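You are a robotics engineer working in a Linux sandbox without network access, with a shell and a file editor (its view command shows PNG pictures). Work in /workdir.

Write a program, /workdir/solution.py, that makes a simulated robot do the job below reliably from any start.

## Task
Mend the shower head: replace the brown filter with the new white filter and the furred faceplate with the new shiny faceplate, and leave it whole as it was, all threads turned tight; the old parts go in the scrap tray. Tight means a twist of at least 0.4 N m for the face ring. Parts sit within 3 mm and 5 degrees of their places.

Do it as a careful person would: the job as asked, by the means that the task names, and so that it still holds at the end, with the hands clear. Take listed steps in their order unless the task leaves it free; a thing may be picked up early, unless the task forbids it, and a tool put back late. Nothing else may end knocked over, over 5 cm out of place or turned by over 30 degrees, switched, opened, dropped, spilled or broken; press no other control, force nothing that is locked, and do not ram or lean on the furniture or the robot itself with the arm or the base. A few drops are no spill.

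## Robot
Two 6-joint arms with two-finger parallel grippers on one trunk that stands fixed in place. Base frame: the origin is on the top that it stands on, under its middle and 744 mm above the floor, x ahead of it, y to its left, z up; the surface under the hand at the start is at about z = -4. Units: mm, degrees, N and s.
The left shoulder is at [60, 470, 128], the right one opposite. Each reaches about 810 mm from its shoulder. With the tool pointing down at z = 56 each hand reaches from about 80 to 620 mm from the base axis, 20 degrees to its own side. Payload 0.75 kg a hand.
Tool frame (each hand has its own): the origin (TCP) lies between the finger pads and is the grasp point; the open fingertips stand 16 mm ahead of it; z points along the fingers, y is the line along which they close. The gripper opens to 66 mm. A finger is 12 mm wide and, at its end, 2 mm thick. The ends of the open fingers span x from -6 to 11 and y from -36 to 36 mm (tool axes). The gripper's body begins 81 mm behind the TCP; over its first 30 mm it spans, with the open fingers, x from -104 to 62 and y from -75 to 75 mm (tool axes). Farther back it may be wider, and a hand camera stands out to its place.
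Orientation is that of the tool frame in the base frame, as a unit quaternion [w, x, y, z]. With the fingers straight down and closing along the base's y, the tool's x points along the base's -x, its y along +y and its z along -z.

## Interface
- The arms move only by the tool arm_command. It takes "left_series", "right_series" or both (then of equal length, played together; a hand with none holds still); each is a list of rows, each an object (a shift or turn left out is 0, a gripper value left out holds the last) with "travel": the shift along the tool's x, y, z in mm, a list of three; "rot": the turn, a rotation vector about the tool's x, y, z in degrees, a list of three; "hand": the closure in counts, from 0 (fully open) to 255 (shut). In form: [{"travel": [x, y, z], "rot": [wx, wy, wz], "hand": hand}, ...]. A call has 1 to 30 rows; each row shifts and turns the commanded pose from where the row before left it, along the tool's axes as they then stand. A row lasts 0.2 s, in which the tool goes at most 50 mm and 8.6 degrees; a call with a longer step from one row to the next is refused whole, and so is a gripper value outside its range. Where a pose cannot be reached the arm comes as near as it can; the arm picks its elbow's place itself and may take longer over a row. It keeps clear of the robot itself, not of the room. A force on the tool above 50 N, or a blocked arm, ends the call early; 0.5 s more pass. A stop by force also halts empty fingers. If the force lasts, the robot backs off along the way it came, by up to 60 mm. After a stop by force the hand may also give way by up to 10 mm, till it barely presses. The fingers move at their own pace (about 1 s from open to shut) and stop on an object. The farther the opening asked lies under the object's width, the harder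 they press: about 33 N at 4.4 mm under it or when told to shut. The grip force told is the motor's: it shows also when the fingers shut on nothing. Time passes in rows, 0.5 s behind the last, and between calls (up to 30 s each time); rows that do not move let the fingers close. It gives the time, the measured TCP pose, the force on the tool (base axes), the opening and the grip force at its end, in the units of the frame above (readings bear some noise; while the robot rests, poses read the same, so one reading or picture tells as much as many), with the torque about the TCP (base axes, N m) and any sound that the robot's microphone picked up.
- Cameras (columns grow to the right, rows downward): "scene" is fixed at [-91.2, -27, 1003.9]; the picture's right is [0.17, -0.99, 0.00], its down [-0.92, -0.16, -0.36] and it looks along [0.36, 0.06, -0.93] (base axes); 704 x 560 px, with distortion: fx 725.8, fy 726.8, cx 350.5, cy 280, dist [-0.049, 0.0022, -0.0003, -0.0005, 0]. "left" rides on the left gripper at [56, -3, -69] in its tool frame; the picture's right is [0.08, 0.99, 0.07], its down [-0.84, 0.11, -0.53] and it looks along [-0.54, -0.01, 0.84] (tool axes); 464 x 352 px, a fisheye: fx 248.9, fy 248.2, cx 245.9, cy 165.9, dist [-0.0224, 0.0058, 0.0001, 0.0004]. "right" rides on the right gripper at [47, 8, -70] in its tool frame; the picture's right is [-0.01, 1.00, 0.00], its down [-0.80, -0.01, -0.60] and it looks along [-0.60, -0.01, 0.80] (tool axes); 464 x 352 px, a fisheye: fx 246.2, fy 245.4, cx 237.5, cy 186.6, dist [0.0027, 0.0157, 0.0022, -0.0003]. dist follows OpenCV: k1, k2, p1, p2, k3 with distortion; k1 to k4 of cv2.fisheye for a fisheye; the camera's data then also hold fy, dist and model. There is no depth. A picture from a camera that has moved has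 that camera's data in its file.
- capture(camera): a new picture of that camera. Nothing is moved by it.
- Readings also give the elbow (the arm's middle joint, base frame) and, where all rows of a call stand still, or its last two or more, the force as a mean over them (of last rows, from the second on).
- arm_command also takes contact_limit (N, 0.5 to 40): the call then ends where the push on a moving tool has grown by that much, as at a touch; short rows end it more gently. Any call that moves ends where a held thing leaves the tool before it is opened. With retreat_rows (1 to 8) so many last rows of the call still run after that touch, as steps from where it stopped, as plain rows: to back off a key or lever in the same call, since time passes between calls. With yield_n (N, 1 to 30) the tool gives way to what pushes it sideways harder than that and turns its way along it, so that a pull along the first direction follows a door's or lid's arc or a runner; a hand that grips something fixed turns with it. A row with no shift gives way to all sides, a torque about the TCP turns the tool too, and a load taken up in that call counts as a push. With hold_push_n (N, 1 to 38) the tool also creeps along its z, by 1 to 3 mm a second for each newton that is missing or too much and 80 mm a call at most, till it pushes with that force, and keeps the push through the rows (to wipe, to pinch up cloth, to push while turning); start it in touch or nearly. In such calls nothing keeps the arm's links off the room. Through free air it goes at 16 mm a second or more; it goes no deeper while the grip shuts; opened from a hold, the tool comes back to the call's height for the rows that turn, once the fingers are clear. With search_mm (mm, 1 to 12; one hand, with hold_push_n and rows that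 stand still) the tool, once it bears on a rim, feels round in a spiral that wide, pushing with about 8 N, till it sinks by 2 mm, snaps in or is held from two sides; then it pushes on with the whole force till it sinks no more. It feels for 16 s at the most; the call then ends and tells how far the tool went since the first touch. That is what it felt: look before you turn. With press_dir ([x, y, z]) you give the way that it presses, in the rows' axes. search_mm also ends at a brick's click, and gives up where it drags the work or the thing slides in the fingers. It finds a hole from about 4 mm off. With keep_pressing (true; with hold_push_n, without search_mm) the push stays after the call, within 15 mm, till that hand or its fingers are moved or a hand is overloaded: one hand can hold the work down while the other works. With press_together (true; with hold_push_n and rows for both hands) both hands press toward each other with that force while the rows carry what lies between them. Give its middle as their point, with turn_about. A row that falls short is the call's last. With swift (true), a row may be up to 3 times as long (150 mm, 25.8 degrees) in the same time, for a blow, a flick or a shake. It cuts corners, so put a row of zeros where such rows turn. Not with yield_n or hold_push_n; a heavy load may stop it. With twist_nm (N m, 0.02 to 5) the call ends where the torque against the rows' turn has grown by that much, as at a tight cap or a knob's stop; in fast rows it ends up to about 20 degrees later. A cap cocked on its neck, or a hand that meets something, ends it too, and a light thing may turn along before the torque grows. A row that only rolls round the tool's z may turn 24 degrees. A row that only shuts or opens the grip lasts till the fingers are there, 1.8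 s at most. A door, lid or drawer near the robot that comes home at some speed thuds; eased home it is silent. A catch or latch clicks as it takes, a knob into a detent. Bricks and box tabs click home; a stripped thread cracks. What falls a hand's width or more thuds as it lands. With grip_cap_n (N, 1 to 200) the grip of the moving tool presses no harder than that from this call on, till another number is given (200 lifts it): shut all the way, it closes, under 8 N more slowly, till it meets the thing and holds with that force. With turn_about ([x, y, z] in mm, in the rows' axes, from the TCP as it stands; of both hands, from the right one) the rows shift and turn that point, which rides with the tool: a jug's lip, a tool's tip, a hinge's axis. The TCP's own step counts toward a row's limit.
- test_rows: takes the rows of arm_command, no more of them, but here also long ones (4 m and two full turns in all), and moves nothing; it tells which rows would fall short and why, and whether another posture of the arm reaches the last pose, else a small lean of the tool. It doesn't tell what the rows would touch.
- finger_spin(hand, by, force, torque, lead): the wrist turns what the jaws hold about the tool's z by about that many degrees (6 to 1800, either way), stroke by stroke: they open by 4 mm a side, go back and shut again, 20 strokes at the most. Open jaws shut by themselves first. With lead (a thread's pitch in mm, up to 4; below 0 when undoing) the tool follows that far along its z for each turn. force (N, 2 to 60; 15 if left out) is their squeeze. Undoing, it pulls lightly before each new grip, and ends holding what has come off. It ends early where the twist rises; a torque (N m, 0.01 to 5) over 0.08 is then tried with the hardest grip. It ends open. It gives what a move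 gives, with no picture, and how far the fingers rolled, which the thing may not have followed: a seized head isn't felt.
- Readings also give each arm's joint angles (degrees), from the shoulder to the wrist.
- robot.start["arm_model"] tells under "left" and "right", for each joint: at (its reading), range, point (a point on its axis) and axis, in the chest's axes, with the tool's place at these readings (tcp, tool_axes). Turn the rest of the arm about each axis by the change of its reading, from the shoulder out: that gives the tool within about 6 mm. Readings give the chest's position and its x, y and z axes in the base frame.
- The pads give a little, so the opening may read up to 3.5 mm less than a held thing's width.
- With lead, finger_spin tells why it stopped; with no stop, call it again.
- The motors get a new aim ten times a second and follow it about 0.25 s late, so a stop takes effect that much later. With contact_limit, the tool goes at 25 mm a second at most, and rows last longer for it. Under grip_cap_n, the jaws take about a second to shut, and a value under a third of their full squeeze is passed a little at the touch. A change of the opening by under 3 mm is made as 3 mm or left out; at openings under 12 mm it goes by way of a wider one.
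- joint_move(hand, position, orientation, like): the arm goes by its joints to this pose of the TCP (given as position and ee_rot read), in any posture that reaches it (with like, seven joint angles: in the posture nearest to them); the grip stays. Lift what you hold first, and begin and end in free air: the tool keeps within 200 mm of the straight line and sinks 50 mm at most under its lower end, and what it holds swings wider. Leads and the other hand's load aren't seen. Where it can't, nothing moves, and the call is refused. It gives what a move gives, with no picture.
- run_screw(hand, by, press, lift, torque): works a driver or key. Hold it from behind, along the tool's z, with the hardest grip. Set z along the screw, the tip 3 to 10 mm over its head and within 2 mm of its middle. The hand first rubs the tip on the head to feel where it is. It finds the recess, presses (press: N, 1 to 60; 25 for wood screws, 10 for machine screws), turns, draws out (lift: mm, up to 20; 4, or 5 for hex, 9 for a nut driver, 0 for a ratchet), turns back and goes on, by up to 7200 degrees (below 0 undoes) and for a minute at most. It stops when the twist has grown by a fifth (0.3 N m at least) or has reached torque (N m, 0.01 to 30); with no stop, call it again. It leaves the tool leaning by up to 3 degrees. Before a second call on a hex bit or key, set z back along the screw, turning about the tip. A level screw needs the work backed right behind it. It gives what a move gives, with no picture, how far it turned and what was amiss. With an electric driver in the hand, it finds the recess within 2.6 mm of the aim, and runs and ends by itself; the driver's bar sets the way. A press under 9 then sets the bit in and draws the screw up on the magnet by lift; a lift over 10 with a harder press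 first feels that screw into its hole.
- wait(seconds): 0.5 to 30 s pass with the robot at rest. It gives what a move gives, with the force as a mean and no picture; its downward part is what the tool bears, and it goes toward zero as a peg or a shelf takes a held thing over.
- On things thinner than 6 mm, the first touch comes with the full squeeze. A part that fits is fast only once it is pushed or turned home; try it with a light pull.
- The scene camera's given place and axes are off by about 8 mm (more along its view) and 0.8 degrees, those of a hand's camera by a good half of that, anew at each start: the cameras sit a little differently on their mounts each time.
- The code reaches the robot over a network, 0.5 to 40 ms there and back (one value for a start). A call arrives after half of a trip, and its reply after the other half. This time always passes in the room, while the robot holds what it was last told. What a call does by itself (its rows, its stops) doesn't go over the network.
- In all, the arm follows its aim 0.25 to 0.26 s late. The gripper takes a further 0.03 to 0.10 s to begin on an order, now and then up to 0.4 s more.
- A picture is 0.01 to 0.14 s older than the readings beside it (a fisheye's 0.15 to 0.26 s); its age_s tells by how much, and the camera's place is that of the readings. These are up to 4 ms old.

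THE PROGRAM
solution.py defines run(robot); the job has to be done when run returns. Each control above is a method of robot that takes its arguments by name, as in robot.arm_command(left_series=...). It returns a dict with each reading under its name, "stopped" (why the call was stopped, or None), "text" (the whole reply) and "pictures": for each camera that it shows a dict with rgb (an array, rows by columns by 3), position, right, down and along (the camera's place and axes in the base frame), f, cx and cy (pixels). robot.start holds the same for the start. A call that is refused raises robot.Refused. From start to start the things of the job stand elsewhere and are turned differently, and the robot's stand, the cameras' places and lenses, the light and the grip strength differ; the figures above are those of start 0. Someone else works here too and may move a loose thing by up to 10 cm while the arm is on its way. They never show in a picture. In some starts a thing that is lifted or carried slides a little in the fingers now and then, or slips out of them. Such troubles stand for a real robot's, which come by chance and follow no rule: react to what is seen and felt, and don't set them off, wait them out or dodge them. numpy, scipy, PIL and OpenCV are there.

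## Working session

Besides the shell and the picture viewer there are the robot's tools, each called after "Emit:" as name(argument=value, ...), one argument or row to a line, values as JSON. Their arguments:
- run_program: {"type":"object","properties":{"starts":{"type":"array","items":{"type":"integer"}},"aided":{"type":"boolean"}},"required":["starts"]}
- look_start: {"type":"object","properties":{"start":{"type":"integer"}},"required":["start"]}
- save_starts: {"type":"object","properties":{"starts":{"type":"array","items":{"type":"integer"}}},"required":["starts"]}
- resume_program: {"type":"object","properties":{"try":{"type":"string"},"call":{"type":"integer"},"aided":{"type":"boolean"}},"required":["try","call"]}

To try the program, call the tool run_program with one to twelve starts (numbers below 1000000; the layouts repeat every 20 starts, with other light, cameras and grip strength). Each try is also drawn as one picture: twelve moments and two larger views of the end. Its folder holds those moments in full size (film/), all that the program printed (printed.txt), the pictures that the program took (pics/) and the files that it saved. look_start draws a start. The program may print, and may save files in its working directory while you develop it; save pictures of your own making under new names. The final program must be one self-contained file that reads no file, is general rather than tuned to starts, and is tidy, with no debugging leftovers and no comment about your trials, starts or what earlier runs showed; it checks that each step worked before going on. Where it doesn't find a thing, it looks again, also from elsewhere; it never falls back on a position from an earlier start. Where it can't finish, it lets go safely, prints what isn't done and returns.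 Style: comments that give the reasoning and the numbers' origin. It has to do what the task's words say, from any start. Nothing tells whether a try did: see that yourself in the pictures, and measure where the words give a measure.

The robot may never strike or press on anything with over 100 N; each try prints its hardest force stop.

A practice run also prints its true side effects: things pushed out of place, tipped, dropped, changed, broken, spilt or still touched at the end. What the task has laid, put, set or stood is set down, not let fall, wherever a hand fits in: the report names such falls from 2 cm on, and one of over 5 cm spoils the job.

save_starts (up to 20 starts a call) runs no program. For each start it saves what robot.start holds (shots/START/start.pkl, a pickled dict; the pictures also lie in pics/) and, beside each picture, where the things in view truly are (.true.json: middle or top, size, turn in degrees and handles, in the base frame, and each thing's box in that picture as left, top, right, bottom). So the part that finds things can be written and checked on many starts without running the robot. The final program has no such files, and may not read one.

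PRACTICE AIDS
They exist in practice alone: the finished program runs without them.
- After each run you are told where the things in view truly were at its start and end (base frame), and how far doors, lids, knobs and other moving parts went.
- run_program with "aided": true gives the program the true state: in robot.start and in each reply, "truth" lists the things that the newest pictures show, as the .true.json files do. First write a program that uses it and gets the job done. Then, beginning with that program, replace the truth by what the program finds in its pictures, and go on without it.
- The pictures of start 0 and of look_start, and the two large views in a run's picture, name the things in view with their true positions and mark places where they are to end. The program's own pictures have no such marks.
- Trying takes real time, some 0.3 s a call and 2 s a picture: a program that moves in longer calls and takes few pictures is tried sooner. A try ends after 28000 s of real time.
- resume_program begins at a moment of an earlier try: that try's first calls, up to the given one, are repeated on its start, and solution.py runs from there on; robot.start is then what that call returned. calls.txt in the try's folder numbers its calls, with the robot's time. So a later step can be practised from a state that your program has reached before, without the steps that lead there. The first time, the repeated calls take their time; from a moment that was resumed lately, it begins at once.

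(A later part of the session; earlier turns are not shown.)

View /workdir/v/m.png

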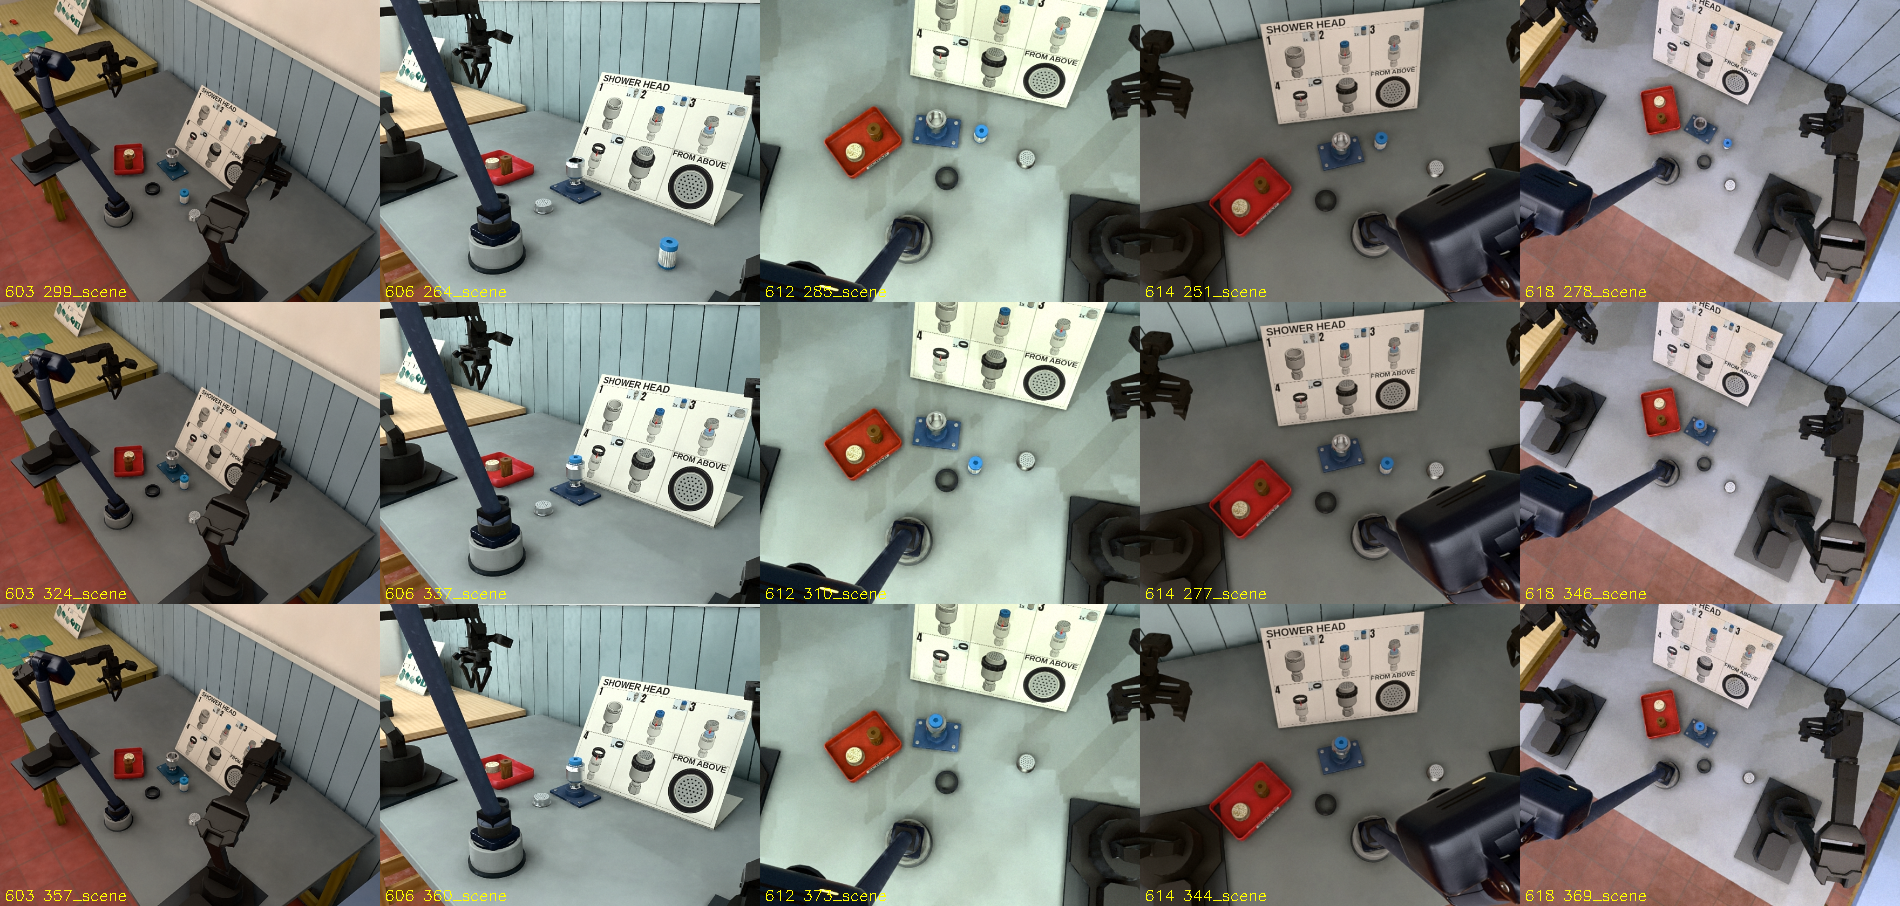

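View /workdir/v/m2.png

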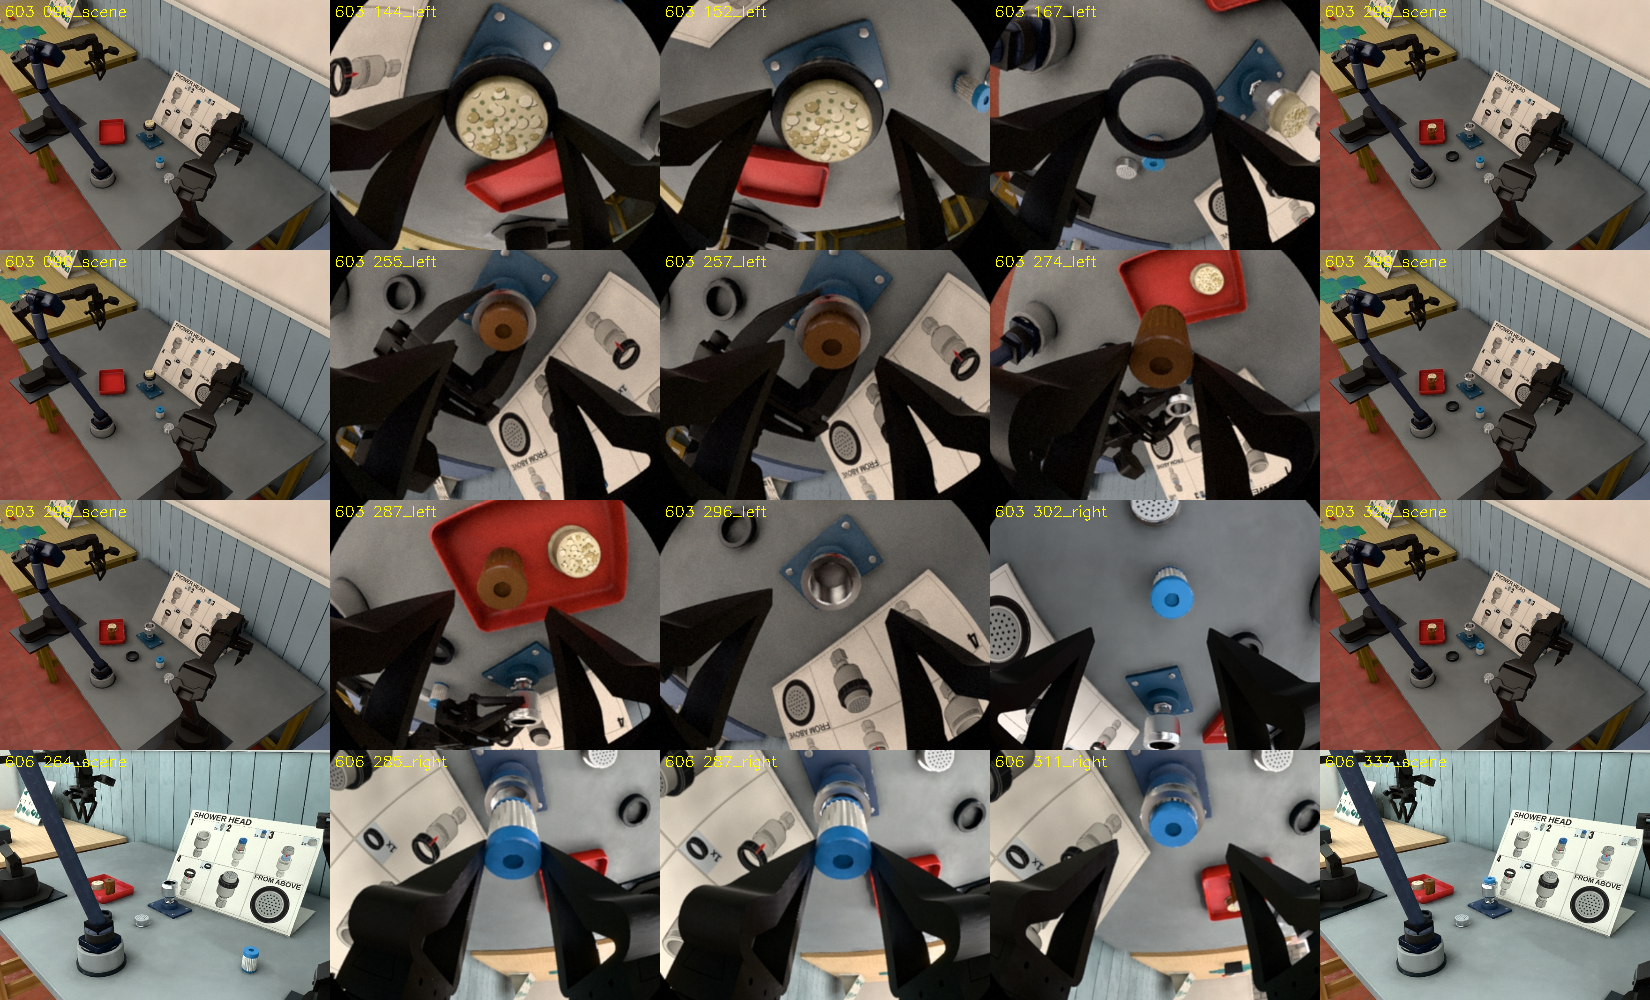

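View /workdir/v/m3.png

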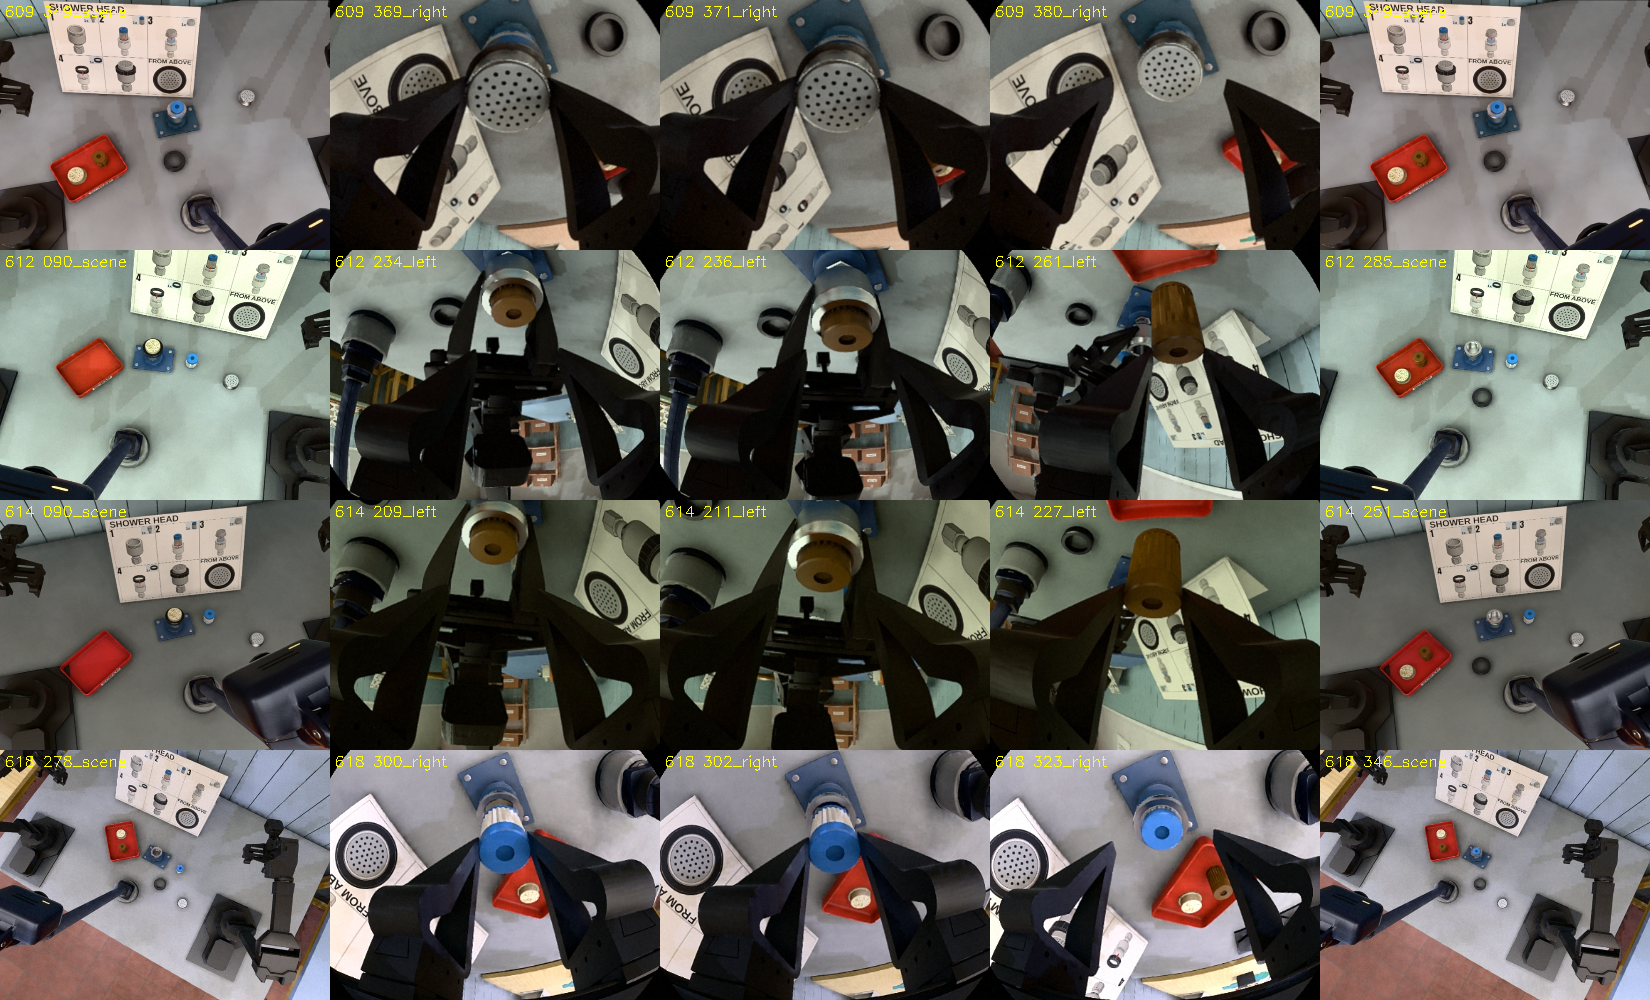

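```bash
cd /workdir; python3 - <<'EOF'
import cv2,numpy as np,glob,os
n=lambda f:int(os.path.basename(f).split('_')[0])
def tile(f,size):
    im=cv2.resize(cv2.imread(f),size); cv2.putText(im,f.split('/')[1][-3:]+' '+os.path.basename(f)[:-4],(4,size[1]-6),0,.5,(0,255,255),1); return im
def sheet(fs,cols,size,out):
    ims=[tile(f,size) for f in fs]; ims+=[ims[0]*0]*(-len(ims)%cols)
    cv2.imwrite(out,np.vstack([np.hstack(ims[i:i+cols]) for i in range(0,len(ims),cols)]))
P=lambda r:sorted(glob.glob(f'runs/{r}/pics/*.png'))
cols=[[f for f in P(r) if 'scene' in f and n(f)>230][:3] for r in ('080_start603','080_start606','081_start612','081_start614','081_start618')]
sheet([c[i] for i in range(3) for c in cols],5,(380,302),'v/m.png')
a=[f for f in P('080_start603') if 'scene' not in f and (180<n(f)<235 or 324<n(f)<385)]
b=[f for f in P('080_start609') if 'scene' not in f and 405<n(f)<500]
print(len(a),len(b)); sheet(a+b,8,(232,176),'v/m2.png')
EOF
md5sum solution.py dev/solution_v6.py
```

```text
24 8
365d2491758effbbb5fe2a1025848948  solution.py
365d2491758effbbb5fe2a1025848948  dev/solution_v6.py
```

View /workdir/v/m.png

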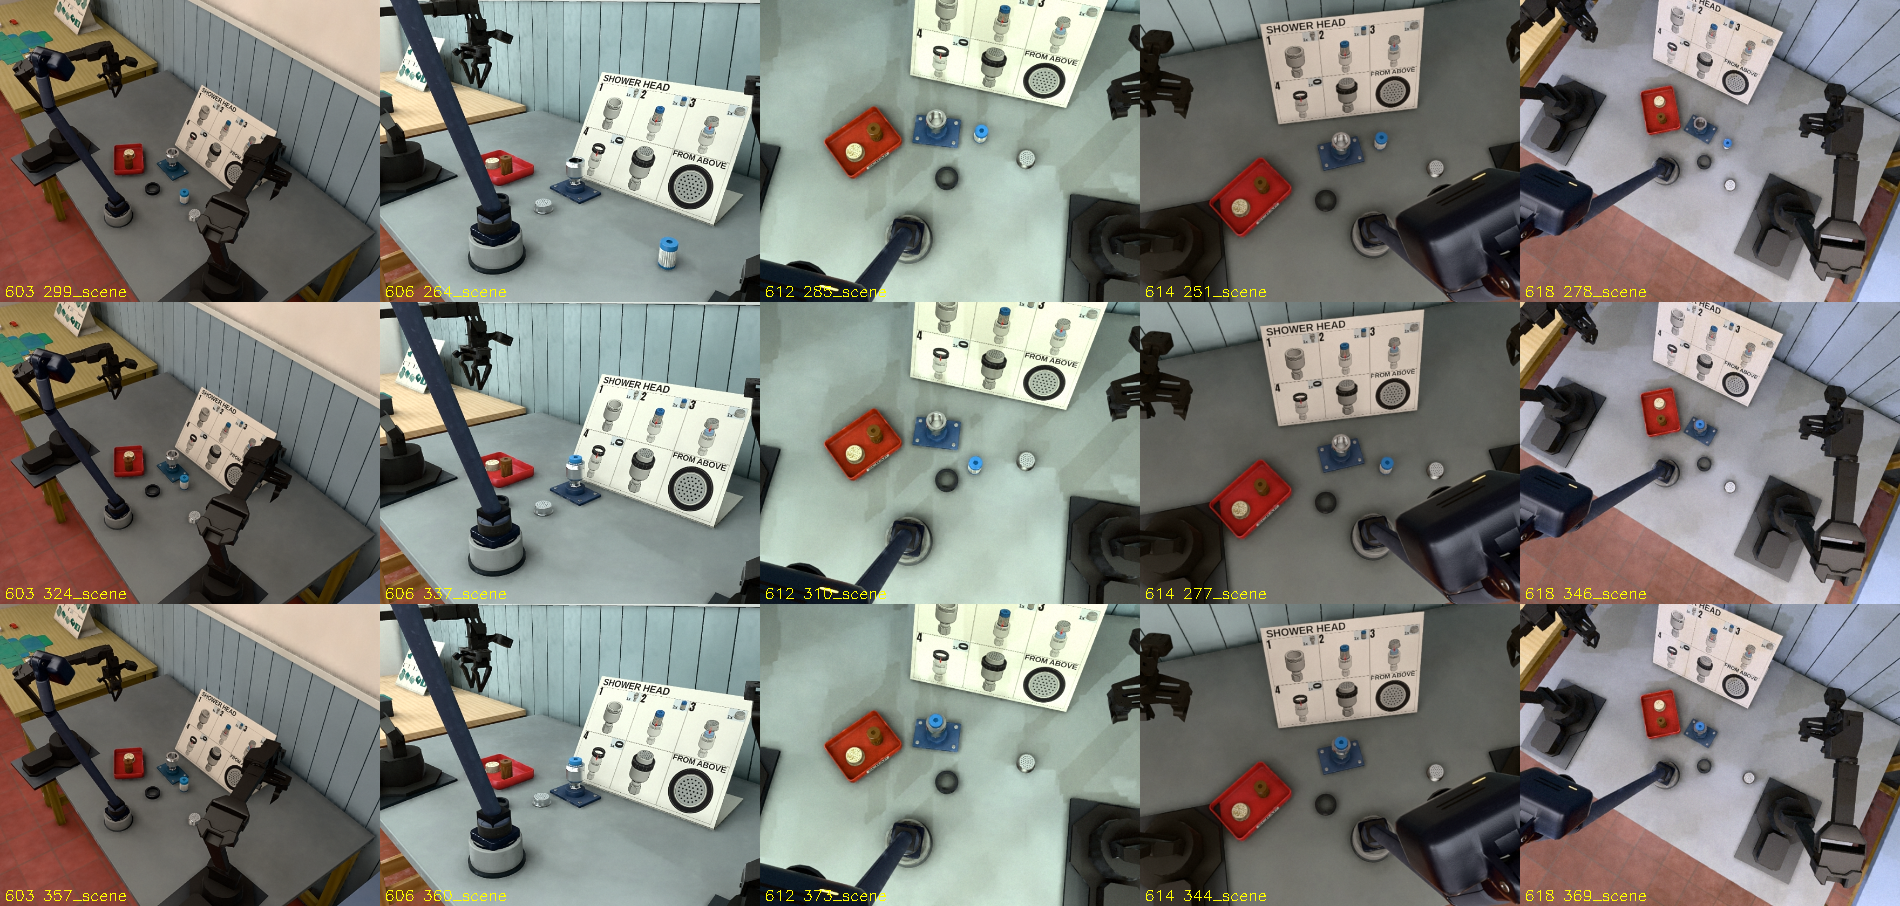

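View /workdir/v/m2.png

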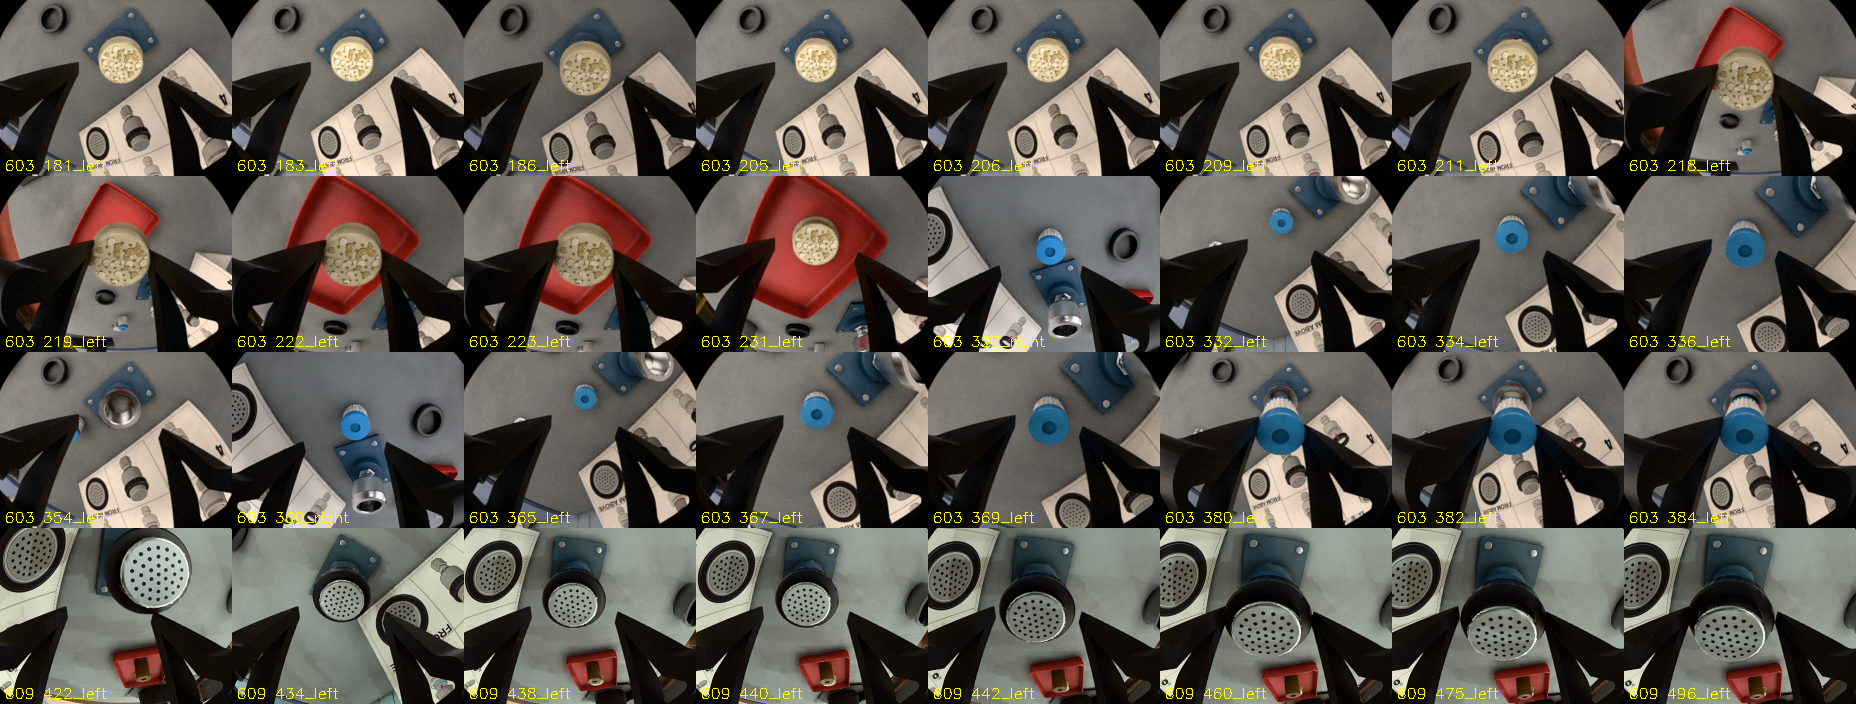

